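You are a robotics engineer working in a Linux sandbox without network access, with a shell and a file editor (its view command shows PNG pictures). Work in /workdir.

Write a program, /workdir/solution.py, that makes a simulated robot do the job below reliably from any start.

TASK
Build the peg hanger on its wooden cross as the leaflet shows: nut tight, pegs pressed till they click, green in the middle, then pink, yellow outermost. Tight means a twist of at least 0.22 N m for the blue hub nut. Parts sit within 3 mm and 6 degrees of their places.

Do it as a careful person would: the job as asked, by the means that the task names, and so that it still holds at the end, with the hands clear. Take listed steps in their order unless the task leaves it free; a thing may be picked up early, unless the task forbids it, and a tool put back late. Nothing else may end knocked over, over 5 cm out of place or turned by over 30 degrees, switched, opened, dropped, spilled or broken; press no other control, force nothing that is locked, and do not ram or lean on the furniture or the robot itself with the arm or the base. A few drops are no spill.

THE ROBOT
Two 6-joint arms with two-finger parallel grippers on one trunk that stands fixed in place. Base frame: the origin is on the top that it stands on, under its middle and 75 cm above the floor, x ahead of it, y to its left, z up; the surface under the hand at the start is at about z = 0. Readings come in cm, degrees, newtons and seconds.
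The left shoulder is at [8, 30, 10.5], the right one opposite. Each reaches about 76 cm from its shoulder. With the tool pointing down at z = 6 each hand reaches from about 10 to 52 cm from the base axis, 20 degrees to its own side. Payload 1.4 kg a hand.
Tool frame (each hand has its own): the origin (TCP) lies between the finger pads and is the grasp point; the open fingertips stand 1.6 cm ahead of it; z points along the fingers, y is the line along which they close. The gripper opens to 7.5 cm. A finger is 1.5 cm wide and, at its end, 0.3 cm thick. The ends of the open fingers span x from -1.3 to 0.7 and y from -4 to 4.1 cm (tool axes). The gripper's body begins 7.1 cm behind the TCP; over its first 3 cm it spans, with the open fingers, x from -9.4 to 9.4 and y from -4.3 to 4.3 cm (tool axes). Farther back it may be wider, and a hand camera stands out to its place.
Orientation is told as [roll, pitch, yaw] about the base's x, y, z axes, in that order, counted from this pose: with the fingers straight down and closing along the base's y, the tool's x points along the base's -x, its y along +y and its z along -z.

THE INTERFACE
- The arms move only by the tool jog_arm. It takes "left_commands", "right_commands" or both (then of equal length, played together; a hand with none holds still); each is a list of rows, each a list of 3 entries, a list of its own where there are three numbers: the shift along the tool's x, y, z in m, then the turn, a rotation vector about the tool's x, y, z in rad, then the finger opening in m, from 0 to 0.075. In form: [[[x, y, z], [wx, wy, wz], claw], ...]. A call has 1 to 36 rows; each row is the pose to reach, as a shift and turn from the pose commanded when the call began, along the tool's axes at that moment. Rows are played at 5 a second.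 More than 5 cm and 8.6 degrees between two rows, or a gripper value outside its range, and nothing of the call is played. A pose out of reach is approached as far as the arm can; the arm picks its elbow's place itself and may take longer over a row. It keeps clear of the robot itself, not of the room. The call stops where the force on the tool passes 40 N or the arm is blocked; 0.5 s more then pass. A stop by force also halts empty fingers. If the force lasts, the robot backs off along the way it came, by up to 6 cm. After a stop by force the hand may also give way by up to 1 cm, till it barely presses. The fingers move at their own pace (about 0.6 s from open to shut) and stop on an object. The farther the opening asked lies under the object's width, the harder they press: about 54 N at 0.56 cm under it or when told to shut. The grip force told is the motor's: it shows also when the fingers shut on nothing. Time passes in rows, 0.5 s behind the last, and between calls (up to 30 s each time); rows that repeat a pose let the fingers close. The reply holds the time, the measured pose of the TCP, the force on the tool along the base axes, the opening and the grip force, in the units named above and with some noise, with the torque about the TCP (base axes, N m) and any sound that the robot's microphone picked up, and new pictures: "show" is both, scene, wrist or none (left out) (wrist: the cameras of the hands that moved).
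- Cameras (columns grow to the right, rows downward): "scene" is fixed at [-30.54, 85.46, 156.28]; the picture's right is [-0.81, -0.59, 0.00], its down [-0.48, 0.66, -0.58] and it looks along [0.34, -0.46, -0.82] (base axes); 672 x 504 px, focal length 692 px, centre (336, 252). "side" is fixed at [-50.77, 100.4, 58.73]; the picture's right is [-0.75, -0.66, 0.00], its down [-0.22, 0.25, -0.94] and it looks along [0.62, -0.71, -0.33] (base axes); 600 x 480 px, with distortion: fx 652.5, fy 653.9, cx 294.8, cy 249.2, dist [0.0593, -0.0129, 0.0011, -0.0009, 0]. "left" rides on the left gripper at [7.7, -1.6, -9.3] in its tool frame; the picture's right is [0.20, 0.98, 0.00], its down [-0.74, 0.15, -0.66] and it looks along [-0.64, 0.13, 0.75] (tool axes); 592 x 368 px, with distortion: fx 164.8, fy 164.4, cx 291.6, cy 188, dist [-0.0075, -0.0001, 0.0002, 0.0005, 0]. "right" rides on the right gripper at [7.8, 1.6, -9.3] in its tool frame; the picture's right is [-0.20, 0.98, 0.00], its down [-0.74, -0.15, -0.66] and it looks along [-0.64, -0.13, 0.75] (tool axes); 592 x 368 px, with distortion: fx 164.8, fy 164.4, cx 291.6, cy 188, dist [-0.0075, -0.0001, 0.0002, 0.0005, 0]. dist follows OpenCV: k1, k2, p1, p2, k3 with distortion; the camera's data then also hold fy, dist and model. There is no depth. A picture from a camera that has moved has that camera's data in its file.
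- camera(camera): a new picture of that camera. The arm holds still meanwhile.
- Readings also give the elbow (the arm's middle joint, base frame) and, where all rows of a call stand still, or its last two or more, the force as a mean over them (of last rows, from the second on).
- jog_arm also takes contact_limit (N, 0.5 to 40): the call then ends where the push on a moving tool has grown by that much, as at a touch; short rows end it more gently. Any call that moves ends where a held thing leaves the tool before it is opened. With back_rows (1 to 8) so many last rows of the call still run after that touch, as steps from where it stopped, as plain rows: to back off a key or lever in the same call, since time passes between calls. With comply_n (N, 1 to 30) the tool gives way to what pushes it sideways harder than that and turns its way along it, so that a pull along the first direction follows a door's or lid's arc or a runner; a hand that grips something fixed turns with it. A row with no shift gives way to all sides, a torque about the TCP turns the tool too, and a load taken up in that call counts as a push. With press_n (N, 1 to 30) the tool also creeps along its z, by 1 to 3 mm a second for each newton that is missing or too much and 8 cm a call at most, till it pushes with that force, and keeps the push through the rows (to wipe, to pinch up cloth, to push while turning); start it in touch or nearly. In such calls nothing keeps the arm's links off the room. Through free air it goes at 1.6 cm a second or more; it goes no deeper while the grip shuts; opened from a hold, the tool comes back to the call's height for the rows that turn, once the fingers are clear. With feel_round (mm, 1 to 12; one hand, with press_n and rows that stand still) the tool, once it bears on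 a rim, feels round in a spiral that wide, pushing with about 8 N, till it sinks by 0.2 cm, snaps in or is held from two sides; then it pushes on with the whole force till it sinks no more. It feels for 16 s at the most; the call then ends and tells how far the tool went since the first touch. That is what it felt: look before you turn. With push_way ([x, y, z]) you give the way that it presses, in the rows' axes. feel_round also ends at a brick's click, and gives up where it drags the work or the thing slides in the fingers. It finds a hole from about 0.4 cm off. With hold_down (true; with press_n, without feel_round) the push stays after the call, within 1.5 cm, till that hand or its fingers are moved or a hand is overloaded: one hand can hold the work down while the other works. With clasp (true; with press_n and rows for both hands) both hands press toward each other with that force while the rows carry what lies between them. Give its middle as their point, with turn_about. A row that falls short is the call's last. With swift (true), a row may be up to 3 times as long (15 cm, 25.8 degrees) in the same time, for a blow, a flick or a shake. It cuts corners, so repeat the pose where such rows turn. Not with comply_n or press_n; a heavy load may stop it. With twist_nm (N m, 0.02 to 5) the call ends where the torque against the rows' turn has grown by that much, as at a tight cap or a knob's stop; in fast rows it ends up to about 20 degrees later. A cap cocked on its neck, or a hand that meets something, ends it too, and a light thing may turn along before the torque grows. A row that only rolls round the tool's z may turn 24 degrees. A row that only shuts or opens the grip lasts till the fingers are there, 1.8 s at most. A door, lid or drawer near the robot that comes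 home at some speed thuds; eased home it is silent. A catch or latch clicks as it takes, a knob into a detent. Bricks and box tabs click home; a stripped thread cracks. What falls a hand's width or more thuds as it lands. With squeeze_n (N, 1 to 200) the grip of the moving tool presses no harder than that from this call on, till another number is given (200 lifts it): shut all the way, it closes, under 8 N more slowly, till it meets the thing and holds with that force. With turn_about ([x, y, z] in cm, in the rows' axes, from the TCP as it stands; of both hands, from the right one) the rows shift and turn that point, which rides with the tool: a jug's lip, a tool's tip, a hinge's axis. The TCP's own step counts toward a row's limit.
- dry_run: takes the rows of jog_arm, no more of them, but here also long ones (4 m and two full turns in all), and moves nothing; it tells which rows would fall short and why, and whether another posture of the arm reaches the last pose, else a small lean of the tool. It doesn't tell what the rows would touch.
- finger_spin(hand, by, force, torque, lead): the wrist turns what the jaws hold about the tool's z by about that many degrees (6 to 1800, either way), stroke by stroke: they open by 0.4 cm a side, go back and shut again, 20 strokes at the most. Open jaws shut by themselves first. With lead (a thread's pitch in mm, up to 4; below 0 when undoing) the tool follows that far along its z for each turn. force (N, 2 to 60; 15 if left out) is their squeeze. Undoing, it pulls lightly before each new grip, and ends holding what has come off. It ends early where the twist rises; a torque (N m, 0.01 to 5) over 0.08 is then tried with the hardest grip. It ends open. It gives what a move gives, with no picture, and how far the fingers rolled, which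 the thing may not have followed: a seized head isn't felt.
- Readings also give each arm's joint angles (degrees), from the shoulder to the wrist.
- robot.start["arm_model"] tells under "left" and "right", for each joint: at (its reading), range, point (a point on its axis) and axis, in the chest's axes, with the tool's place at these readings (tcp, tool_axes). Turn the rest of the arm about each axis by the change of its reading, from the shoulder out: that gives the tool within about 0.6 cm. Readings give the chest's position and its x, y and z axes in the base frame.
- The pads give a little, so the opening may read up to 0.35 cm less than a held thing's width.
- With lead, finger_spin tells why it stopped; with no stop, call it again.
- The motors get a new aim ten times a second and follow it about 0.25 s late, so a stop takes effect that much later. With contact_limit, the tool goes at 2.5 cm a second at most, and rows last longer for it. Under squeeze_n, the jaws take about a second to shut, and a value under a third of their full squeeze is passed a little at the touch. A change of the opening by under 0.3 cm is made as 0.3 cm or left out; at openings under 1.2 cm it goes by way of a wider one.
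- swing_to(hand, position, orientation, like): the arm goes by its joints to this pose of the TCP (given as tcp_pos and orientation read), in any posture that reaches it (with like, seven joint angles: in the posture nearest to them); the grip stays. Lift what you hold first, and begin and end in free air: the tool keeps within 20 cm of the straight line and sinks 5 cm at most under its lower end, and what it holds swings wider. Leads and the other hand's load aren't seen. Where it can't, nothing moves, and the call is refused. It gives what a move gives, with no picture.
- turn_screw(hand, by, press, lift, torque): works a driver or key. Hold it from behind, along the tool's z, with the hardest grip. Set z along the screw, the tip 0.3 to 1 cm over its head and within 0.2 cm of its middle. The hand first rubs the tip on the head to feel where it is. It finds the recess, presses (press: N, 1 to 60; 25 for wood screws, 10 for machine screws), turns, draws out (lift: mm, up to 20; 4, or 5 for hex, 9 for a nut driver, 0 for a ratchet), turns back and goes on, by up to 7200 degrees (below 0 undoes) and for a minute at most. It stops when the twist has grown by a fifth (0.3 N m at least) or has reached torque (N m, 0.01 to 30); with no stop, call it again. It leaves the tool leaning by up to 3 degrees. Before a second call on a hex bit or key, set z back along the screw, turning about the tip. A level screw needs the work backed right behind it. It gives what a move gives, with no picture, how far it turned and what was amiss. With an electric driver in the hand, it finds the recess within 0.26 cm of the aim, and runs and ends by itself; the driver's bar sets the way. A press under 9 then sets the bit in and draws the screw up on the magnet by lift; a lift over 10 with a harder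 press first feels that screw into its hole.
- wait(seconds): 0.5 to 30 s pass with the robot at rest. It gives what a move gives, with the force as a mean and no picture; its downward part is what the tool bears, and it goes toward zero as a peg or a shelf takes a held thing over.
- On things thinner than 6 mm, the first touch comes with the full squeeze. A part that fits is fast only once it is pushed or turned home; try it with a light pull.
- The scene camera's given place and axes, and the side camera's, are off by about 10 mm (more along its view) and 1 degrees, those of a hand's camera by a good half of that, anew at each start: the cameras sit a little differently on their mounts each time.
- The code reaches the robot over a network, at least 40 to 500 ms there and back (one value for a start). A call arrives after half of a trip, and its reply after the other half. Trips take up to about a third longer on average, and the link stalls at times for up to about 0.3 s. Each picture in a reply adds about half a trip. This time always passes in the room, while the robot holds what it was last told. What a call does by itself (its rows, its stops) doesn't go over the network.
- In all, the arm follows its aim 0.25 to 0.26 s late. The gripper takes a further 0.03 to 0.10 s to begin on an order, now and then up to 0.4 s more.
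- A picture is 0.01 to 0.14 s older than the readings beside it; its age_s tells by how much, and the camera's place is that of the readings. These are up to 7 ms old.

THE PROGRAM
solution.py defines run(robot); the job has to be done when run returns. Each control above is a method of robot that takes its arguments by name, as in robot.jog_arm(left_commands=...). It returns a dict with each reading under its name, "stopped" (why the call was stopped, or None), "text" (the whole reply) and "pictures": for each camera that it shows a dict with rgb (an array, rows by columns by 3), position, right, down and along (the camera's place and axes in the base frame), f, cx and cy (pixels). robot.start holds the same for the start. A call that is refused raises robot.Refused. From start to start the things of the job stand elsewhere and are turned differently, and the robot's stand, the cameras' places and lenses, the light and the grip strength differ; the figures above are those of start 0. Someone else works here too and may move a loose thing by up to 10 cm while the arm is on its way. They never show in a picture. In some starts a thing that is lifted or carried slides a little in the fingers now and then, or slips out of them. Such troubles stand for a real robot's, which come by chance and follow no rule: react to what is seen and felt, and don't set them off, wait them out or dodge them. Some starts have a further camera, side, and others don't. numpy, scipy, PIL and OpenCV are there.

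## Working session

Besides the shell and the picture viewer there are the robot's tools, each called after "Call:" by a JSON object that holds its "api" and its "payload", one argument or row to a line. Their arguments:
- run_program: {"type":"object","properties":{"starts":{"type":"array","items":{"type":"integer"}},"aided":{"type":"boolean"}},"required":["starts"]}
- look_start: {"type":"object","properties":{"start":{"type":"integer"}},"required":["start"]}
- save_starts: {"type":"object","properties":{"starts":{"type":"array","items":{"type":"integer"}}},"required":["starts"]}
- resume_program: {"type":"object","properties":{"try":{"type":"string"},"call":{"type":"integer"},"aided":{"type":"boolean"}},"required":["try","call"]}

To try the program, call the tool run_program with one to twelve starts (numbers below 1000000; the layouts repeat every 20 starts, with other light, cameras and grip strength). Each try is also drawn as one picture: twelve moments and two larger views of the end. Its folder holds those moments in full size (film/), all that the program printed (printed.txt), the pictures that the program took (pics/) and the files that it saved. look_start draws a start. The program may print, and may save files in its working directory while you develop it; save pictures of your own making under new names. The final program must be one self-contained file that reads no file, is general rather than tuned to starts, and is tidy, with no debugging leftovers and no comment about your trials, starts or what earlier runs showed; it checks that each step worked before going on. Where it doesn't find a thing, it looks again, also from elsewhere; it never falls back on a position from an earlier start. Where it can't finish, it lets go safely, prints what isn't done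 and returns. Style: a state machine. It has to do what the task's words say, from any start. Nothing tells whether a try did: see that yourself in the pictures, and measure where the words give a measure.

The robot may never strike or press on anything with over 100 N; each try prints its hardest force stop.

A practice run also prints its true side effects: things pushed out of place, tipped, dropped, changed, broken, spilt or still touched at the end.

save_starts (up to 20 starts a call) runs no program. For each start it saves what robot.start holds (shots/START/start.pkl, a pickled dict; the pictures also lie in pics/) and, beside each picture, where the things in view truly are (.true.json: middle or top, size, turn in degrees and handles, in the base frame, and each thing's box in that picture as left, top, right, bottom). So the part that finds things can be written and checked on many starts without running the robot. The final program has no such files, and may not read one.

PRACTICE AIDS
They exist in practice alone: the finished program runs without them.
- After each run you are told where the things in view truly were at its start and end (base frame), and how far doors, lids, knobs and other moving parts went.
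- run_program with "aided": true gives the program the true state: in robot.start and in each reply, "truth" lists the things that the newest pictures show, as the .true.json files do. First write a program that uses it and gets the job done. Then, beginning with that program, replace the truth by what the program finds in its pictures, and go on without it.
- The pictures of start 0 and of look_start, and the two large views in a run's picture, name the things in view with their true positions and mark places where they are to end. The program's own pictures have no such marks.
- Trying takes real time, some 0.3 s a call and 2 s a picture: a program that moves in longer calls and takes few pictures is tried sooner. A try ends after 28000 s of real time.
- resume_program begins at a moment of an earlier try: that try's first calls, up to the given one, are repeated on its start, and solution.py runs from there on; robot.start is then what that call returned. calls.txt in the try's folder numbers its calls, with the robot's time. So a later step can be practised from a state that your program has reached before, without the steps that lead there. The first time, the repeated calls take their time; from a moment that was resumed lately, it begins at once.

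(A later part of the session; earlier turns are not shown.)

Call:
{"api": "run_program", "payload": {
  "starts": [100,102,105,106,108,112,113,116,117,119],
  "aided": false
}}

```text
start 100: the program ran to its end; ended at 1213 s after 553 calls; force stops 0; side effects: none; picture: runs/023_start100/film.png
truly, at the start (base frame, cm): white hanger arm middle [23.5, 37.0, 1.8], turned 17.0 degrees; white hanger arm middle [44.4, 22.4, 2.4], turned 170.0 degrees; white hanger arm middle [38.2, 31.0, 2.7], turned 0.0 degrees; white hanger arm middle [28.2, 24.8, 1.8], turned 97.0 degrees; blue hub nut middle [39.2, 45.8, 1.5], turned -36.0 degrees; green hanger peg middle [41.5, -21.0, 4.5], turned -90.0 degrees; pink hanger peg middle [27.5, -15.0, 4.5], turned -90.0 degrees; pink hanger peg middle [27.5, -27.0, 4.5], turned -90.0 degrees; pink hanger peg middle [34.5, -21.0, 4.5], turned -90.0 degrees; pink hanger peg middle [41.5, -27.0, 4.5], turned -90.0 degrees; yellow hanger peg middle [27.5, -21.0, 4.5], turned -90.0 degrees; yellow hanger peg middle [34.5, -15.0, 4.5], turned -90.0 degrees; yellow hanger peg middle [34.5, -27.0, 4.5], turned -90.0 degrees; yellow hanger peg middle [41.5, -15.0, 4.5], turned -90.0 degrees; blue hanger hub middle [35.0, 4.0, 5.9], turned -90.0 degrees; pale blue wash basin middle [58.0, -48.7, 5.0], turned -90.0 degrees
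truly, at the end (base frame, cm): white hanger arm middle [35.0, 11.1, 9.3], turned 90.0 degrees; white hanger arm middle [27.8, 4.0, 9.3], turned -180.0 degrees; white hanger arm middle [42.2, 4.0, 9.3], turned 0.0 degrees; white hanger arm middle [35.0, -3.2, 9.3], turned -90.0 degrees; blue hub nut middle [35.0, 4.0, 10.8], turned 4.0 degrees; green hanger peg middle [35.0, 4.0, 14.6], turned -90.0 degrees; pink hanger peg middle [41.8, 4.0, 12.5], turned 0.0 degrees; pink hanger peg middle [35.0, -2.8, 12.5], turned -88.0 degrees; pink hanger peg middle [35.0, 10.7, 12.5], turned -91.0 degrees; pink hanger peg middle [28.2, 4.0, 12.5], turned -180.0 degrees; yellow hanger peg middle [46.8, 4.0, 12.5], turned 0.0 degrees; yellow hanger peg middle [35.0, -7.8, 12.5], turned -88.0 degrees; yellow hanger peg middle [23.2, 4.0, 12.5], turned 0.0 degrees; yellow hanger peg middle [35.0, 15.7, 12.5], turned -90.0 degrees; clothes peg middle [24.9, -72.9, 11.0], turned -92.0 degrees; clothes peg jaw middle [23.8, -72.9, 11.0], turned to -0.0 degrees (shut 0.0, open 18.0)
truly, parts that move: tumble dryer water tank slides from 0 (shut) to 200 (open) mm: 0 at the start, 0 to 0 on the way, 0 at the end; clothes peg jaw turns from 0 (shut) to 18 (open) degrees: -0 at the start, -0 to -0 on the way, -0 at the end
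The hanger is built.
END t=1212 calls=553 cpu=128 rss=294 setbacks=0.3 {}

start 102: the program ran to its end; ended at 1167 s after 544 calls; force stops 0; side effects: none; picture: runs/023_start102/film.png
truly, at the start (base frame, cm): white hanger arm middle [33.2, 22.0, 2.7], turned 0.0 degrees; white hanger arm middle [21.0, 26.1, 1.8], turned -124.0 degrees; white hanger arm middle [42.6, 31.1, 1.8], turned 130.0 degrees; white hanger arm middle [29.0, 36.8, 2.6], turned -10.0 degrees; blue hub nut middle [31.7, 46.5, 1.5], turned 82.0 degrees; green hanger peg middle [36.5, -21.0, 4.5], turned -90.0 degrees; pink hanger peg middle [22.5, -15.0, 4.5], turned -90.0 degrees; pink hanger peg middle [22.5, -27.0, 4.5], turned -90.0 degrees; pink hanger peg middle [29.5, -21.0, 4.5], turned -90.0 degrees; pink hanger peg middle [36.5, -27.0, 4.5], turned -90.0 degrees; yellow hanger peg middle [22.5, -21.0, 4.5], turned -90.0 degrees; yellow hanger peg middle [29.5, -15.0, 4.5], turned -90.0 degrees; yellow hanger peg middle [29.5, -27.0, 4.5], turned -90.0 degrees; yellow hanger peg middle [36.5, -15.0, 4.5], turned -90.0 degrees; pale blue wash basin middle [53.0, -48.7, 5.0], turned -90.0 degrees; small orange t-shirt middle [52.9, -49.6, 3.6], its own corners (two of the hem, then the upper outer ends) [[61.5, -48.2, 0.6], [53.7, -50.0, 0.5], [48.1, -39.7, 0.5], [58.6, -57.0, 0.5]], the middle of its top edge [43.9, -46.8, 0.6], 21% lying open
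truly, at the end (base frame, cm): white hanger arm middle [37.2, 3.9, 9.3], turned 1.0 degrees; white hanger arm middle [22.9, 3.9, 9.3], turned -180.0 degrees; white hanger arm middle [30.1, 11.0, 9.3], turned 90.0 degrees; white hanger arm middle [30.1, -3.3, 9.3], turned -89.0 degrees; blue hub nut middle [30.0, 3.9, 10.8], turned 135.0 degrees; green hanger peg middle [30.0, 3.9, 14.6], turned 90.0 degrees; pink hanger peg middle [36.8, 3.9, 12.5], turned 0.0 degrees; pink hanger peg middle [23.2, 3.9, 12.5], turned 1.0 degrees; pink hanger peg middle [30.1, 10.7, 12.5], turned -89.0 degrees; pink hanger peg middle [30.1, -2.9, 12.5], turned 91.0 degrees; yellow hanger peg middle [41.8, 3.9, 12.5], turned 0.0 degrees; yellow hanger peg middle [30.0, 15.7, 12.5], turned -90.0 degrees; yellow hanger peg middle [18.2, 3.9, 12.5], turned 180.0 degrees; yellow hanger peg middle [30.1, -7.9, 12.5], turned -89.0 degrees; clothes peg jaw middle [27.1, -72.8, 11.0], turned to -0.0 degrees (shut 0.0, open 18.0); clothes peg middle [28.2, -72.8, 11.0], turned -89.0 degrees
truly, parts that move: clothes peg jaw turns from 0 (shut) to 18 (open) degrees: -0 at the start, -0 to -0 on the way, -0 at the end
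The hanger is built.
END t=1167 calls=544 cpu=134 rss=292 setbacks=1.0 {}

start 105: the program ran to its end; ended at 1201 s after 540 calls; force stops 0; side effects: none; picture: runs/023_start105/film.png
truly, at the start (base frame, cm): white hanger arm middle [38.2, 27.0, 2.7], turned 0.0 degrees; white hanger arm middle [31.0, 32.0, 2.3], turned -11.0 degrees; white hanger arm middle [38.2, 36.0, 2.7], turned 0.0 degrees; white hanger arm middle [47.5, 40.8, 1.9], turned -170.0 degrees; blue hub nut middle [26.4, 39.2, 2.3], turned -141.0 degrees; green hanger peg middle [41.5, -16.0, 4.5], turned -90.0 degrees; pink hanger peg middle [27.5, -10.0, 4.5], turned -90.0 degrees; pink hanger peg middle [27.5, -22.0, 4.5], turned -90.0 degrees; pink hanger peg middle [34.5, -16.0, 4.5], turned -90.0 degrees; pink hanger peg middle [41.5, -22.0, 4.5], turned -90.0 degrees; yellow hanger peg middle [27.5, -16.0, 4.5], turned -90.0 degrees; yellow hanger peg middle [34.5, -10.0, 4.5], turned -90.0 degrees; yellow hanger peg middle [34.5, -22.0, 4.5], turned -90.0 degrees; yellow hanger peg middle [41.5, -10.0, 4.5], turned -90.0 degrees; blue hanger hub middle [35.0, 9.0, 5.9], turned -90.0 degrees; peg hanger board middle [35.0, 9.0, 4.1], turned -90.0 degrees
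truly, at the end (base frame, cm): white hanger arm middle [42.3, 9.0, 9.3], turned -1.0 degrees; white hanger arm middle [35.0, 16.2, 9.3], turned 90.0 degrees; white hanger arm middle [35.0, 1.9, 9.3], turned -90.0 degrees; white hanger arm middle [28.0, 9.0, 9.3], turned -180.0 degrees; blue hub nut middle [35.0, 9.1, 10.9], turned -25.0 degrees; green hanger peg middle [35.0, 9.1, 14.6], turned -90.0 degrees; pink hanger peg middle [41.9, 9.0, 12.5], turned -2.0 degrees; pink hanger peg middle [28.3, 9.0, 12.5], turned 0.0 degrees; pink hanger peg middle [35.0, 15.8, 12.5], turned -91.0 degrees; pink hanger peg middle [35.0, 2.3, 12.5], turned -88.0 degrees; yellow hanger peg middle [46.9, 8.9, 12.5], turned -2.0 degrees; yellow hanger peg middle [35.0, 20.8, 12.5], turned -91.0 degrees; yellow hanger peg middle [23.3, 9.0, 12.5], turned 0.0 degrees; yellow hanger peg middle [35.1, -2.7, 12.5], turned -88.0 degrees; clothes peg middle [24.9, -67.9, 11.0], turned -92.0 degrees; clothes peg jaw middle [28.3, -68.0, 11.0], turned to -0.0 degrees (shut 0.0, open 18.0)
truly, parts that move: clothes peg jaw turns from 0 (shut) to 18 (open) degrees: -0 at the start, -0 to -0 on the way, -0 at the end
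The hanger is built.
END t=1201 calls=540 cpu=135 rss=283 setbacks=1.5 {}

start 106: the program ran to its end; ended at 1210 s after 534 calls; force stops 0; side effects: none; picture: runs/023_start106/film.png
truly, at the start (base frame, cm): white hanger arm middle [33.2, 12.0, 2.7], turned 0.0 degrees; white hanger arm middle [33.2, 16.5, 2.7], turned 0.0 degrees; white hanger arm middle [24.7, 15.6, 1.8], turned -85.0 degrees; white hanger arm middle [32.2, 23.9, 2.3], turned -62.0 degrees; blue hub nut middle [17.9, 19.5, 2.3], turned 111.0 degrees; green hanger peg middle [36.5, -31.0, 4.5], turned -90.0 degrees; pink hanger peg middle [22.5, -25.0, 4.5], turned -90.0 degrees; pink hanger peg middle [22.5, -37.0, 4.5], turned -90.0 degrees; pink hanger peg middle [29.5, -31.0, 4.5], turned -90.0 degrees; pink hanger peg middle [36.5, -37.0, 4.5], turned -90.0 degrees; yellow hanger peg middle [22.5, -31.0, 4.5], turned -90.0 degrees; yellow hanger peg middle [29.5, -25.0, 4.5], turned -90.0 degrees; yellow hanger peg middle [29.5, -37.0, 4.5], turned -90.0 degrees; yellow hanger peg middle [36.5, -25.0, 4.5], turned -90.0 degrees; blue hanger hub middle [30.0, -6.0, 5.9], turned -90.0 degrees; peg hanger board middle [30.0, -6.0, 4.1], turned -90.0 degrees
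truly, at the end (base frame, cm): white hanger arm middle [30.0, 1.1, 9.3], turned 90.0 degrees; white hanger arm middle [30.0, -13.2, 9.3], turned -90.0 degrees; white hanger arm middle [22.8, -6.1, 9.3], turned -180.0 degrees; white hanger arm middle [37.0, -6.1, 9.3], turned 0.0 degrees; blue hub nut middle [29.9, -6.1, 10.8], turned -75.0 degrees; green hanger peg middle [29.9, -6.1, 14.6], turned 91.0 degrees; pink hanger peg middle [23.1, -6.1, 12.5], turned -179.0 degrees; pink hanger peg middle [30.0, -12.9, 12.5], turned 90.0 degrees; pink hanger peg middle [36.7, -6.1, 12.5], turned 0.0 degrees; pink hanger peg middle [30.0, 0.7, 12.5], turned 90.0 degrees; yellow hanger peg middle [18.1, -6.1, 12.5], turned -179.0 degrees; yellow hanger peg middle [30.0, 5.7, 12.5], turned -90.0 degrees; yellow hanger peg middle [30.0, -17.9, 12.5], turned 90.0 degrees; yellow hanger peg middle [41.7, -6.1, 12.5], turned 180.0 degrees; small orange t-shirt middle [52.9, -59.6, 3.6], its own corners (two of the hem, then the upper outer ends) [[61.5, -58.2, 0.6], [53.7, -60.0, 0.5], [48.1, -49.7, 0.5], [58.6, -67.0, 0.5]], the middle of its top edge [43.9, -56.8, 0.6], 21% lying open; pale blue wash basin middle [53.0, -58.7, 5.0], turned -90.0 degrees
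The hanger is built.
END t=1210 calls=534 cpu=128 rss=281 setbacks=0.0 {}

start 108: the program ran to its end; ended at 1179 s after 569 calls; force stops 0; side effects: none; picture: runs/023_start108/film.png
truly, at the start (base frame, cm): white hanger arm middle [46.8, 37.4, 1.8], turned 81.0 degrees; white hanger arm middle [38.2, 26.5, 2.7], turned 0.0 degrees; white hanger arm middle [25.4, 23.3, 1.8], turned -81.0 degrees; white hanger arm middle [29.8, 39.4, 1.8], turned 71.0 degrees; blue hub nut middle [37.9, 40.9, 2.1], turned -129.0 degrees; green hanger peg middle [41.5, -21.0, 4.5], turned -90.0 degrees; pink hanger peg middle [27.5, -15.0, 4.5], turned -90.0 degrees; pink hanger peg middle [27.5, -27.0, 4.5], turned -90.0 degrees; pink hanger peg middle [34.5, -21.0, 4.5], turned -90.0 degrees; pink hanger peg middle [41.5, -27.0, 4.5], turned -90.0 degrees; yellow hanger peg middle [27.5, -21.0, 4.5], turned -90.0 degrees; yellow hanger peg middle [34.5, -15.0, 4.5], turned -90.0 degrees; yellow hanger peg middle [34.5, -27.0, 4.5], turned -90.0 degrees; yellow hanger peg middle [41.5, -15.0, 4.5], turned -90.0 degrees; blue hanger hub middle [35.0, 4.0, 5.9], turned -90.0 degrees; pale blue wash basin middle [58.0, -48.7, 5.0], turned -90.0 degrees
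truly, at the end (base frame, cm): white hanger arm middle [27.8, 3.9, 9.3], turned 180.0 degrees; white hanger arm middle [42.1, 3.9, 9.3], turned 0.0 degrees; white hanger arm middle [34.9, 11.1, 9.3], turned 91.0 degrees; white hanger arm middle [34.9, -3.2, 9.3], turned -90.0 degrees; blue hub nut middle [34.9, 3.9, 10.8], turned -150.0 degrees; green hanger peg middle [34.9, 3.9, 14.6], turned -89.0 degrees; pink hanger peg middle [41.7, 3.9, 12.5], turned -1.0 degrees; pink hanger peg middle [34.9, -2.9, 12.5], turned -89.0 degrees; pink hanger peg middle [34.9, 10.7, 12.5], turned -89.0 degrees; pink hanger peg middle [28.2, 3.9, 12.5], turned -179.0 degrees; yellow hanger peg middle [34.9, 15.7, 12.5], turned -90.0 degrees; yellow hanger peg middle [35.0, -7.9, 12.5], turned -90.0 degrees; yellow hanger peg middle [23.2, 3.9, 12.5], turned -1.0 degrees; yellow hanger peg middle [46.7, 4.0, 12.5], turned 180.0 degrees; clothes peg middle [24.9, -72.9, 11.0], turned -92.0 degrees; clothes peg jaw middle [23.8, -72.9, 11.0], turned to -0.0 degrees (shut 0.0, open 18.0)
truly, parts that move: clothes peg jaw turns from 0 (shut) to 18 (open) degrees: -0 at the start, -0 to -0 on the way, -0 at the end
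The hanger is built.
END t=1179 calls=569 cpu=144 rss=284 setbacks=2.0 {}

start 112: the program ran to its end; ended at 1096 s after 538 calls; force stops 0; side effects: none; picture: runs/023_start112/film.png
truly, at the start (base frame, cm): white hanger arm middle [38.2, 32.0, 2.7], turned 0.0 degrees; white hanger arm middle [38.2, 36.5, 2.7], turned 0.0 degrees; white hanger arm middle [31.6, 53.0, 1.0], turned 153.0 degrees; white hanger arm middle [43.2, 49.0, 1.8], turned -49.0 degrees; blue hub nut middle [26.3, 38.5, 2.3], turned -90.0 degrees; green hanger peg middle [41.5, -11.0, 4.5], turned -90.0 degrees; pink hanger peg middle [27.5, -5.0, 4.5], turned -90.0 degrees; pink hanger peg middle [27.5, -17.0, 4.5], turned -90.0 degrees; pink hanger peg middle [34.5, -11.0, 4.5], turned -90.0 degrees; pink hanger peg middle [41.5, -17.0, 4.5], turned -90.0 degrees; yellow hanger peg middle [27.5, -11.0, 4.5], turned -90.0 degrees; yellow hanger peg middle [34.5, -5.0, 4.5], turned -90.0 degrees; yellow hanger peg middle [34.5, -17.0, 4.5], turned -90.0 degrees; yellow hanger peg middle [41.5, -5.0, 4.5], turned -90.0 degrees; blue hanger hub middle [35.0, 14.0, 5.9], turned -90.0 degrees; peg hanger board middle [35.0, 14.0, 4.1], turned -90.0 degrees
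truly, at the end (base frame, cm): white hanger arm middle [42.2, 13.9, 9.3], turned 0.0 degrees; white hanger arm middle [35.0, 6.7, 9.3], turned -90.0 degrees; white hanger arm middle [35.1, 21.1, 9.3], turned 90.0 degrees; white hanger arm middle [27.9, 14.0, 9.3], turned -180.0 degrees; blue hub nut middle [35.1, 14.0, 10.8], turned 16.0 degrees; green hanger peg middle [35.1, 14.0, 14.6], turned -90.0 degrees; pink hanger peg middle [41.8, 13.9, 12.5], turned -1.0 degrees; pink hanger peg middle [35.1, 20.7, 12.5], turned -90.0 degrees; pink hanger peg middle [28.3, 14.0, 12.5], turned 0.0 degrees; pink hanger peg middle [35.0, 7.1, 12.5], turned -89.0 degrees; yellow hanger peg middle [35.1, 25.7, 12.5], turned -90.0 degrees; yellow hanger peg middle [35.1, 2.1, 12.5], turned -89.0 degrees; yellow hanger peg middle [23.3, 14.0, 12.5], turned -1.0 degrees; yellow hanger peg middle [46.8, 13.9, 12.5], turned 0.0 degrees; clothes peg jaw middle [23.8, -62.9, 11.0], turned to -0.0 degrees (shut 0.0, open 18.0); clothes peg middle [24.9, -62.9, 11.0], turned -92.0 degrees
truly, parts that move: clothes peg jaw turns from 0 (shut) to 18 (open) degrees: -0 at the start, -0 to -0 on the way, -0 at the end
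The hanger is built.
END t=1096 calls=538 cpu=122 rss=278 setbacks=0.0 {}

start 113: the program ran to its end; ended at 1083 s after 542 calls; force stops 0; side effects: none; picture: runs/023_start113/film.png
truly, at the start (base frame, cm): white hanger arm middle [31.2, 34.4, 1.8], turned -121.0 degrees; white hanger arm middle [42.3, 54.2, 1.4], turned -54.0 degrees; white hanger arm middle [35.2, 52.9, 1.8], turned -101.0 degrees; white hanger arm middle [28.8, 48.9, 1.8], turned 83.0 degrees; blue hub nut middle [19.9, 41.0, 2.0], turned -170.0 degrees; green hanger peg middle [41.5, -11.0, 4.5], turned -90.0 degrees; pink hanger peg middle [27.5, -5.0, 4.5], turned -90.0 degrees; pink hanger peg middle [27.5, -17.0, 4.5], turned -90.0 degrees; pink hanger peg middle [34.5, -11.0, 4.5], turned -90.0 degrees; pink hanger peg middle [41.5, -17.0, 4.5], turned -90.0 degrees; yellow hanger peg middle [27.5, -11.0, 4.5], turned -90.0 degrees; yellow hanger peg middle [34.5, -5.0, 4.5], turned -90.0 degrees; yellow hanger peg middle [34.5, -17.0, 4.5], turned -90.0 degrees; yellow hanger peg middle [41.5, -5.0, 4.5], turned -90.0 degrees; small orange t-shirt middle [57.9, -39.6, 3.6], its own corners (two of the hem, then the upper outer ends) [[66.5, -38.2, 0.6], [58.7, -40.0, 0.5], [53.1, -29.7, 0.5], [63.6, -47.0, 0.5]], the middle of its top edge [48.9, -36.8, 0.6], 21% lying open; pale blue wash basin middle [58.0, -38.7, 5.0], turned -90.0 degrees
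truly, at the end (base frame, cm): white hanger arm middle [35.0, 21.0, 9.3], turned 90.0 degrees; white hanger arm middle [35.0, 6.7, 9.3], turned -90.0 degrees; white hanger arm middle [27.8, 13.9, 9.3], turned -180.0 degrees; white hanger arm middle [42.1, 13.9, 9.3], turned 0.0 degrees; blue hub nut middle [35.0, 13.9, 10.8], turned 162.0 degrees; green hanger peg middle [35.0, 13.9, 14.6], turned -90.0 degrees; pink hanger peg middle [35.0, 20.7, 12.5], turned 89.0 degrees; pink hanger peg middle [28.2, 13.9, 12.5], turned -1.0 degrees; pink hanger peg middle [41.8, 13.9, 12.5], turned -1.0 degrees; pink hanger peg middle [35.0, 7.1, 12.5], turned -89.0 degrees; yellow hanger peg middle [46.8, 13.9, 12.5], turned 0.0 degrees; yellow hanger peg middle [35.0, 25.7, 12.5], turned 90.0 degrees; yellow hanger peg middle [35.0, 2.1, 12.5], turned -88.0 degrees; yellow hanger peg middle [23.2, 13.9, 12.5], turned 0.0 degrees; clothes peg middle [24.9, -62.9, 11.0], turned -92.0 degrees; clothes peg jaw middle [23.8, -62.9, 11.0], turned to -0.0 degrees (shut 0.0, open 18.0)
truly, parts that move: tumble dryer water tank slides from 0 (shut) to 200 (open) mm: 0 at the start, 0 to 0 on the way, 0 at the end; clothes peg jaw turns from 0 (shut) to 18 (open) degrees: -0 at the start, -0 to -0 on the way, -0 at the end
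The hanger is built.
END t=1083 calls=542 cpu=126 rss=282 setbacks=0.0 {}

start 116: the program ran to its end; ended at 1456 s after 600 calls; force stops 0; side effects: none; picture: runs/023_start116/film.png
truly, at the start (base frame, cm): white hanger arm middle [38.2, 22.0, 2.7], turned 0.0 degrees; white hanger arm middle [44.9, 42.8, 1.0], turned 11.0 degrees; white hanger arm middle [43.4, 31.7, 2.5], turned 59.0 degrees; white hanger arm middle [31.1, 38.6, 1.8], turned -176.0 degrees; blue hub nut middle [20.3, 23.1, 2.0], turned -14.0 degrees; green hanger peg middle [41.5, -21.0, 4.5], turned -90.0 degrees; pink hanger peg middle [27.5, -15.0, 4.5], turned -90.0 degrees; pink hanger peg middle [27.5, -27.0, 4.5], turned -90.0 degrees; pink hanger peg middle [34.5, -21.0, 4.5], turned -90.0 degrees; pink hanger peg middle [41.5, -27.0, 4.5], turned -90.0 degrees; yellow hanger peg middle [27.5, -21.0, 4.5], turned -90.0 degrees; yellow hanger peg middle [34.5, -15.0, 4.5], turned -90.0 degrees; yellow hanger peg middle [34.5, -27.0, 4.5], turned -90.0 degrees; yellow hanger peg middle [41.5, -15.0, 4.5], turned -90.0 degrees; blue hanger hub middle [35.0, 4.0, 5.9], turned -90.0 degrees; pale blue wash basin middle [58.0, -48.7, 5.0], turned -90.0 degrees
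truly, at the end (base frame, cm): white hanger arm middle [42.2, 3.9, 9.3], turned 0.0 degrees; white hanger arm middle [27.9, 4.0, 9.3], turned -180.0 degrees; white hanger arm middle [35.0, -3.3, 9.3], turned -90.0 degrees; white hanger arm middle [35.1, 11.1, 9.3], turned 90.0 degrees; blue hub nut middle [35.0, 3.9, 10.8], turned 171.0 degrees; green hanger peg middle [35.0, 3.9, 14.6], turned -90.0 degrees; pink hanger peg middle [41.8, 3.9, 12.5], turned 1.0 degrees; pink hanger peg middle [35.0, -2.9, 12.5], turned -90.0 degrees; pink hanger peg middle [35.1, 10.7, 12.5], turned -92.0 degrees; pink hanger peg middle [28.2, 4.0, 12.5], turned -179.0 degrees; yellow hanger peg middle [35.1, 15.7, 12.5], turned -91.0 degrees; yellow hanger peg middle [23.2, 3.9, 12.5], turned 180.0 degrees; yellow hanger peg middle [34.9, -7.9, 12.5], turned 90.0 degrees; yellow hanger peg middle [46.8, 3.9, 12.5], turned 179.0 degrees; clothes peg middle [24.9, -72.9, 11.0], turned -92.0 degrees; clothes peg jaw middle [28.3, -73.0, 11.0], turned to -0.0 degrees (shut 0.0, open 18.0)
truly, parts that move: clothes peg jaw turns from 0 (shut) to 18 (open) degrees: -0 at the start, -0 to -0 on the way, -0 at the end
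The hanger is built.
END t=1456 calls=600 cpu=156 rss=296 setbacks=2.1 {'FETCH: stopped in row 1 (left hand): the arm was blocked (arm near the other arm); the commanded pose is now the measured one': 1}

start 117: the program ran to its end; ended at 1278 s after 629 calls; force stops 0; side effects: none; picture: runs/023_start117/film.png
truly, at the start (base frame, cm): white hanger arm middle [44.0, 22.4, 2.4], turned -175.0 degrees; white hanger arm middle [38.2, 26.5, 2.7], turned 0.0 degrees; white hanger arm middle [47.9, 34.3, 1.8], turned -70.0 degrees; white hanger arm middle [41.6, 43.7, 1.5], turned 88.0 degrees; blue hub nut middle [34.0, 40.9, 2.1], turned 103.0 degrees; green hanger peg middle [41.5, -21.0, 4.5], turned -90.0 degrees; pink hanger peg middle [27.5, -15.0, 4.5], turned -90.0 degrees; pink hanger peg middle [27.5, -27.0, 4.5], turned -90.0 degrees; pink hanger peg middle [34.5, -21.0, 4.5], turned -90.0 degrees; pink hanger peg middle [41.5, -27.0, 4.5], turned -90.0 degrees; yellow hanger peg middle [27.5, -21.0, 4.5], turned -90.0 degrees; yellow hanger peg middle [34.5, -15.0, 4.5], turned -90.0 degrees; yellow hanger peg middle [34.5, -27.0, 4.5], turned -90.0 degrees; yellow hanger peg middle [41.5, -15.0, 4.5], turned -90.0 degrees; blue hanger hub middle [35.0, 4.0, 5.9], turned -90.0 degrees; pale blue wash basin middle [58.0, -48.7, 5.0], turned -90.0 degrees
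truly, at the end (base frame, cm): white hanger arm middle [27.8, 4.0, 9.3], turned 180.0 degrees; white hanger arm middle [35.0, -3.2, 9.3], turned -90.0 degrees; white hanger arm middle [35.0, 11.1, 9.3], turned 91.0 degrees; white hanger arm middle [42.2, 3.9, 9.3], turned 0.0 degrees; blue hub nut middle [35.0, 3.9, 10.8], turned 85.0 degrees; green hanger peg middle [35.0, 3.9, 14.6], turned -90.0 degrees; pink hanger peg middle [41.8, 3.9, 12.5], turned -1.0 degrees; pink hanger peg middle [35.0, -2.9, 12.5], turned -90.0 degrees; pink hanger peg middle [35.0, 10.7, 12.5], turned -89.0 degrees; pink hanger peg middle [28.2, 4.0, 12.5], turned 1.0 degrees; yellow hanger peg middle [35.0, 15.7, 12.5], turned -89.0 degrees; yellow hanger peg middle [35.0, -7.9, 12.5], turned -89.0 degrees; yellow hanger peg middle [46.8, 3.9, 12.5], turned 0.0 degrees; yellow hanger peg middle [23.2, 4.0, 12.5], turned 180.0 degrees; clothes peg jaw middle [23.8, -72.9, 11.0], turned to -0.0 degrees (shut 0.0, open 18.0); clothes peg middle [24.9, -72.9, 11.0], turned -92.0 degrees
truly, parts that move: clothes peg jaw turns from 0 (shut) to 18 (open) degrees: -0 at the start, -0 to -0 on the way, -0 at the end; tumble dryer water tank slides from 0 (shut) to 200 (open) mm: 0 at the start, 0 to 0 on the way, 0 at the end
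The hanger is built.
END t=1278 calls=629 cpu=145 rss=279 setbacks=2.4 {'CARRY: stopped in row 5 (left hand): the held thing left the tool; the commanded pose is now the measured one': 1}

start 119: the program ran to its end; ended at 1153 s after 540 calls; force stops 0; side effects: none; picture: runs/023_start119/film.png
truly, at the start (base frame, cm): white hanger arm middle [48.0, 33.2, 1.8], turned 79.0 degrees; white hanger arm middle [37.0, 26.5, 2.2], turned 75.0 degrees; white hanger arm middle [27.3, 22.7, 1.8], turned 122.0 degrees; white hanger arm middle [36.4, 41.6, 1.5], turned 149.0 degrees; blue hub nut middle [20.7, 33.9, 2.1], turned -118.0 degrees; green hanger peg middle [41.5, -21.0, 4.5], turned -90.0 degrees; pink hanger peg middle [27.5, -15.0, 4.5], turned -90.0 degrees; pink hanger peg middle [27.5, -27.0, 4.5], turned -90.0 degrees; pink hanger peg middle [34.5, -21.0, 4.5], turned -90.0 degrees; pink hanger peg middle [41.5, -27.0, 4.5], turned -90.0 degrees; yellow hanger peg middle [27.5, -21.0, 4.5], turned -90.0 degrees; yellow hanger peg middle [34.5, -15.0, 4.5], turned -90.0 degrees; yellow hanger peg middle [34.5, -27.0, 4.5], turned -90.0 degrees; yellow hanger peg middle [41.5, -15.0, 4.5], turned -90.0 degrees; blue hanger hub middle [35.0, 4.0, 5.9], turned -90.0 degrees; pale blue wash basin middle [58.0, -48.7, 5.0], turned -90.0 degrees
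truly, at the end (base frame, cm): white hanger arm middle [42.1, 4.1, 9.3], turned 1.0 degrees; white hanger arm middle [35.1, -3.1, 9.3], turned -89.0 degrees; white hanger arm middle [27.9, 4.1, 9.3], turned -180.0 degrees; white hanger arm middle [35.0, 11.2, 9.3], turned 90.0 degrees; blue hub nut middle [35.0, 4.1, 10.8], turned -4.0 degrees; green hanger peg middle [35.0, 4.1, 14.6], turned -90.0 degrees; pink hanger peg middle [41.8, 4.1, 12.5], turned 0.0 degrees; pink hanger peg middle [35.1, -2.7, 12.5], turned -88.0 degrees; pink hanger peg middle [35.0, 10.9, 12.5], turned -90.0 degrees; pink hanger peg middle [28.2, 4.1, 12.5], turned -179.0 degrees; yellow hanger peg middle [35.0, 15.9, 12.5], turned -90.0 degrees; yellow hanger peg middle [46.8, 4.2, 12.5], turned 0.0 degrees; yellow hanger peg middle [35.2, -7.7, 12.5], turned 91.0 degrees; yellow hanger peg middle [23.2, 4.1, 12.5], turned -180.0 degrees; clothes peg middle [24.9, -72.9, 11.0], turned -92.0 degrees; clothes peg jaw middle [23.8, -72.9, 11.0], turned to -0.0 degrees (shut 0.0, open 18.0)
truly, parts that move: clothes peg jaw turns from 0 (shut) to 18 (open) degrees: -0 at the start, -0 to -0 on the way, -0 at the end
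The hanger is built.
END t=1153 calls=540 cpu=135 rss=283 setbacks=0.0 {}
```

```bash
cd /workdir; for k in 100 102 105 106 108 112 113 116 117 119; do f=runs/023_start$k/trace.txt; echo "$k snaps $(grep -c '! .*snap' $f) other: $(grep '    ! ' $f | grep -v snap | grep -v 'torque grew' | cut -c7-90 | tr '\n' ';') | Mz: $(awk '/^TIGHTEN/{t=1} /^CHOOSE/{t=0} t&&/turn/' $f | sed -E "s/.*M \[([^]]*)\].*/\1/" | awk -F, '{printf "%s",$3}')"; done | cut -c1-420; grep -n -B14 -A22 'arm was blocked' runs/023_start116/trace.txt | head -70 | cut -c1-210
```

```text
100 snaps 9 other:  | Mz:  0.04 0.03 0.0 0.13 0.16 0.22 0.23 0.27 0.3 0.38 0.42 0.45 0.52 0.56 0.58 0.64 0.54 0.4 0.18 -0.05
102 snaps 9 other:  | Mz:  0.2 0.34 0.34 0.33 0.18 0.2 0.2 0.33 0.3 0.35 0.45 0.47 0.51 0.6 0.6 0.64 0.52 0.36 0.1 0.04
105 snaps 9 other:  | Mz:  0.2 0.31 0.31 0.42 0.62 0.82 0.86 0.72 0.56 0.28 0.17 -0.03
106 snaps 9 other:  | Mz:  0.04 0.27 0.33 0.33 0.11 0.18 0.23 0.25 0.3 0.4 0.41 0.47 0.52 0.6 0.62 0.66 0.55 0.32 0.32 0.04
108 snaps 9 other:  | Mz:  0.06 0.07 0.06 0.08 0.12 0.14 0.34 0.33 0.38 0.51 0.5 0.53 0.56 0.6 0.67 0.52 0.36 0.21 0.01
112 snaps 9 other:  | Mz:  0.14 0.29 0.3 0.18 0.16 0.23 0.23 0.3 0.33 0.4 0.39 0.52 0.52 0.56 0.61 0.64 0.57 0.37 0.14 0.0
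113 snaps 9 other:  | Mz:  0.05 0.3 0.08 0.08 0.11 0.24 0.25 0.28 0.42 0.39 0.47 0.54 0.58 0.61 0.6 0.48 0.34 0.14 -0.01
116 snaps 10 other: 60 None None OUT OF REACH;84 None None OUT OF REACH;390 pop None ;417 None None OUT OF REACH;418 None stopped in row 1 (left hand): the arm was blocked (arm near the other arm);; | Mz:  0.16 0.2 0.25 0.34 0.4 0.41 0.48 0.55 0.53 0.6 0.67 0.7 0.54 0.4 0.23 0.06 -0.1
117 snaps 9 other: 110 None stopped in row 5 (left hand): the held thing left the tool; the commanded p; | Mz:  0.2 0.25 0.34 0.37 0.43 0.45 0.49 0.49 0.53 0.62 0.65 0.67 0.53 0.38 0.22 -0.01
119 snaps 9 other:  | Mz:  0.02 0.27 0.27 0.41 0.37 0.46 0.51 0.59 0.6 0.65 0.5 0.42 0.16 0.01
234-FETCH n=395 t=948 cpu=105 right pink peg cost 2.8 seat grasp [-0.56  0.    3.89] lean 36/36 open 3.5 end [0.09 6.74 9.54]
235-    measure 399 pink peg sup 1.00/8 [ -0.57 -25.08   4.47] y96.4 t0.6
236-    shut 401 1.2 58.3
237-CARRY n=403 t=965 cpu=105 
238-    sight 406 [ 0.39 -0.23  4.1 ] [ 0.6 -0.3  0.3] [ 0.16  7.07 16.67] y89.2 t0.3 F [1.2, 1.2, 1.2]
239-ALIGN n=406 t=976 cpu=107 right pink peg cost 1.4 seat grasp [-0.75  0.03  3.79] lean 36/35 open 3.4 end [-0.07  6.64  9.47]
240-    sight 409 [0.04 0.03 1.6 ] [-0.3 -0.2  0.4] [-0.07  6.69 14.12] y88.7 t0.9 F [1.6, 1.3, 1.6]
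241-PRESS n=409 t=981 cpu=107 
242-    ! 411 snap None 
243-    push 411 F [1.6, 0.8, 9.7]
244-    push 412 F [-0.9, -0.5, -1.2]
245-CHOOSE n=416 t=993 cpu=108 
246-FETCH n=416 t=993 cpu=108 right pink peg cost 1.4 seat grasp [ 0.45 -0.    4.14] lean 7/8 open 3.5 end [-0.05 -6.88  9.45]
247-    ! 417 None None OUT OF REACH
248:    ! 418 None stopped in row 1 (left hand): the arm was blocked (arm near the other arm); the commanded pose is now the measured one 
249:FETCH: stopped in row 1 (left hand): the arm was blocked (arm near the other arm); the commanded pose is now the measured one
250-RECOVER n=418 t=998 cpu=109 
251-SURVEY n=420 t=1006 cpu=109 
252-      hub [-0.05 -0.09  5.89] y0.0 t0.1 
253-      white arm [-0.13  7.05  9.36] y90.3 t0.6 seat [-0.02  0.05  0.1 ] [-0.4  0.6  0.3]
254-      white arm [ 7.17 -0.03  9.32] y1.0 t0.2 seat [ 0.07 -0.03  0.02] [ 0.  -0.1  1. ]
255-      white arm [-0.01 -7.24  9.35] y-89.0 t0.2 seat [ 0.   -0.04  0.08] [0.  0.1 1. ]
256-      white arm [-7.19 -0.17  9.35] y-178.7 t0.5 seat [-0.01 -0.02  0.09] [0.3 0.4 1.3]
257-      blue nut [-0.03 -0.09 10.83] y0.0 t0.1 seat [ 0.02  0.01 -1.17] [-0. -0. -0.]
258-      green peg [-0.05 -0.09 14.62] y88.6 t0.3 seat [-0.01  0.01  0.09] [-0.3  0.1 -1.4]
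259-      pink peg [ 6.72  0.02 12.47] y-178.5 t0.8 seat [-0.06  0.03 -0.05] [-0.6 -0.5  0.4]
260-      pink peg [-0.1   6.7  12.53] y88.8 t1.0 seat [ 0.05 -0.05 -0.03] [ 0.1 -1.4 -1.5]
261-CHOOSE n=425 t=1025 cpu=112 
262-FETCH n=425 t=1025 cpu=113 right pink peg cost 1.4 seat grasp [-0.45  0.    4.14] lean 8/8 open 3.5 end [-0.01 -6.89  9.46]
263-    measure 426 yellow peg sup 0.00/0 [ -0.54 -18.96   4.6 ] y-90.7 t0.3
264-    shut 430 1.2 57.9
265-CARRY n=432 t=1044 cpu=113 
266-    sight 435 [-0.02 -0.18  4.48] [-1.8 -0.9 -0. ] [ 0.11 -7.04 16.99] y91.3 t2.1 F [-0.8, -1.4, -0.6]
267-ALIGN n=435 t=1056 cpu=115 right pink peg cost 0.9 seat grasp [-0.41  0.01  4.07] lean 9/9 open 3.4 end [ 0.02 -6.93  9.41]
268-    sight 438 [0.26 0.18 1.46] [ 0.5 -0.3  0.1] [-0.14 -6.74 13.97] y91.5 t0.9 F [1.3, 1.7, 0.5]
269-    sight 439 [0.1  0.04 1.38] [-0.2 -0.1 -0.1] [-0.03 -6.89 13.89] y91.5 t0.4 F [-0.1, 0.3, -0.4]
270-PRESS n=439 t=1063 cpu=115 
271-    push 441 F [-1.6, -2.5, 7.0]
--
384-      white arm [0.04 7.03 9.36] y89.6 t0.6 seat [-0.    0.03  0.09] [-0.4  0.4 -0.4]
385-      white arm [ 7.14 -0.17  9.32] y-0.1 t0.2 seat [-0.05 -0.03  0.02] [ 0.2 -0.  -0.1]
386-      white arm [-0.07 -7.3   9.34] y-89.9 t0.4 seat [ 0.02 -0.13  0.06] [-0.3  0.2  0.1]
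387-      white arm [-7.14 -0.07  9.3 ] y-179.8 t0.6 seat [ 0.03 -0.07  0.03] [0.7 0.3 0.2]
388-      blue nut [ 0.04 -0.12 10.85] y0.0 t0.1 seat [-0.    0.01 -1.15] [-0. -0. -0.]
389-      green peg [ 0.06 -0.13 14.59] y88.5 t0.5 seat [-0.   -0.05  0.04] [-0.4 -0.1 -1.5]
390-      pink peg [ 6.79 -0.1  12.5 ] y-179.2 t0.3 seat [ 0.01  0.09 -0.02] [-0.  -0.2  1. ]
391-      pink peg [ 0.11  6.69 12.57] y87.6 t0.4 seat [ 0.04 -0.06  0.  ] [ 0.7 -0.7 -2. ]
392-      pink peg [-0.04 -6.92 12.52] y91.2 t0.1 seat [-0.03  0.03 -0.02] [ 0.3 -0.3  1. ]
393-      pink peg [-6.76 -0.06 12.53] y1.2 t0.2 seat [-0.02  0.    0.03] [-0.4 -0.4  0.9]
394-      yellow peg [-11.76  -0.09  12.56] y179.5 t0.2 seat [-0.04  0.01  0.08] [-0.4 -0.2 -0.8]
395-      yellow peg [ -0.05 -11.92  12.53] y90.1 t0.2 seat [-0.03  0.01  0.01] [ 0.4 -0.4 -0. ]
396-      yellow peg [11.82 -0.16 12.54] y-0.0 t0.5 seat [0.05 0.04 0.02] [ 0.1 -0.4  0.1]
397-      yellow peg [ 0.16 11.69 12.53] y89.4 t0.8 seat [ 0.06 -0.1  -0.01] [ 0.1 -1.  -0.2]
398:END t=1456 calls=600 cpu=156 rss=296 setbacks=2.1 {'FETCH: stopped in row 1 (left hand): the arm was blocked (arm near the other arm); the commanded pose is now the measured one': 1}
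```

```bash
cd /workdir; grep -n -B8 -A26 'CARRY: stopped' runs/023_start117/trace.txt | cut -c1-200
```

```text
72-    sight 96 [-0.04  0.07  0.06] [-0.1  0.1  0.2] [ 0.14 -7.04  9.34] y-89.8 t0.1 F [1.2, -1.0, -0.1]
73-CHOOSE n=99 t=214 cpu=45 
74-FETCH n=99 t=214 cpu=45 left white arm cost 1.5 seat grasp [ 3.69 -0.    1.71] lean 11/12 open 3.4 end [-2.35  0.07  8.29]
75-CHOOSE n=100 t=219 cpu=46 
76-FETCH n=100 t=219 cpu=46 left white arm cost 1.1 seat grasp [ 3.69 -0.    1.71] lean 4/12 open 3.4 end [-2.35  0.07  8.29]
77-    shut 106 1.11 51.5
78-CARRY n=108 t=230 cpu=47 
79-    ! 110 None stopped in row 5 (left hand): the held thing left the tool; the commanded pose is now the measured one 
80:CARRY: stopped in row 5 (left hand): the held thing left the tool; the commanded pose is now the measured one
81-RECOVER n=110 t=235 cpu=47 
82-SURVEY n=110 t=235 cpu=47 
83-      hub [0.08 0.05 5.89] y0.0 t0.0 
84-      white arm [ 0.17 -7.07  9.28] y-89.8 t0.1 seat [-0.03  0.07 -0.  ] [-0.1  0.   0.2]
85-      white arm [0.01 7.13 9.31] y90.3 t0.1 seat [-0.07  0.05  0.01] [0.1 0.  0.3]
86-      white arm [7.19 0.08 9.31] y-0.2 t0.1 seat [-0.04  0.05  0.02] [ 0.   0.1 -0.2]
87-      blue nut [-0.96 37.    2.1 ] y-2.6 t13.6 
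88-      white arm [ 8.78 16.58  2.52] y-174.9 t14.0 
89-CHOOSE n=119 t=268 cpu=53 
90-FETCH n=119 t=268 cpu=53 left white arm cost 2.8 seat grasp [ 6.37 -0.    1.69] lean 14/16 open 3.4 end [-2.32  0.05  8.29]
91-    shut 124 1.11 52.4
92-CARRY n=126 t=284 cpu=54 
93-    sight 129 [-0.31 -0.09  4.19] [ 0.2 -1.   0. ] [-6.79  0.13 13.56] y-180.0 t1.0 F [1.0, -0.6, 1.3]
94-ALIGN n=129 t=294 cpu=56 left white arm cost 0.8 seat grasp [6.48 0.01 1.54] lean 13/17 open 3.3 end [-2.37  0.05  8.29]
95-    sight 132 [0.01 0.14 1.73] [-0.1  2.  -0.3] [-7.18 -0.08 10.85] y179.7 t2.0 F [-0.4, 1.5, 0.3]
96-    sight 133 [-0.   -0.01  1.29] [-0.3  0.6  0. ] [-7.15  0.05 10.53] y-180.0 t0.7 F [-2.2, 2.4, -1.7]
97-PRESS n=133 t=300 cpu=57 
98-    push 135 F [0.0, 0.2, 8.4]
99-    push 136 F [0.7, -0.6, 2.2]
100-    sight 137 [-0.11  0.01  0.07] [0.5 0.1 0.2] [-7.04  0.02  9.33] y-179.8 t0.5 F [0.9, -1.4, 1.9]
101-CHOOSE n=140 t=310 cpu=58 
102-SURVEY n=140 t=310 cpu=58 
103-    measure 145 pink peg sup 1.00/14 [ -7.52 -30.89   4.31] y-89.8 t0.7
104-      hub [0.06 0.03 5.89] y0.0 t0.1 
105-      white arm [ 0.17 -7.04  9.28] y-89.8 t0.2 seat [-0.08  0.1   0.  ] [-0.1  0.1  0.2]
106-      white arm [-0.01  7.14  9.32] y90.3 t0.1 seat [-0.04  0.04  0.03] [0.1 0.  0.3]
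--
417-      pink peg [ 6.84 -0.12 12.51] y178.8 t0.2 seat [ 0.09 -0.01  0.02] [-0.  -0.  -1.4]
418-      pink peg [-0.03 -6.88 12.5 ] y-87.9 t0.3 seat [-0.01  0.   -0.04] [ 0.6 -0.6  2.1]
419-      pink peg [-6.78 -0.02 12.53] y-179.9 t0.1 seat [ 0.02 -0.    0.02] [-0.5 -0.   0.3]
420-      yellow peg [ -0.04 -11.89  12.53] y-89.0 t0.4 seat [ 0.01 -0.01  0.02] [ 0.5 -0.6  0.9]
421-      yellow peg [11.84 -0.07 12.52] y-179.9 t0.3 seat [0.1  0.02 0.02] [-0.  -0.2 -0.1]
422-      yellow peg [-0.04 11.71 12.55] y89.1 t0.4 seat [-0.01  0.    0.01] [ 0.7  0.2 -1.5]
423-      yellow peg [-11.76   0.01  12.55] y179.0 t0.2 seat [ 0.   -0.    0.03] [-0.4 -0.2 -0.8]
424-      white arm [-7.11 -0.01  9.32] y179.8 t0.3 seat [-0.02 -0.09  0.02] [ 0.4  0.  -0.2]
425:END t=1278 calls=629 cpu=145 rss=279 setbacks=2.4 {'CARRY: stopped in row 5 (left hand): the held thing left the tool; the commanded pose is now the measured one': 1}
```

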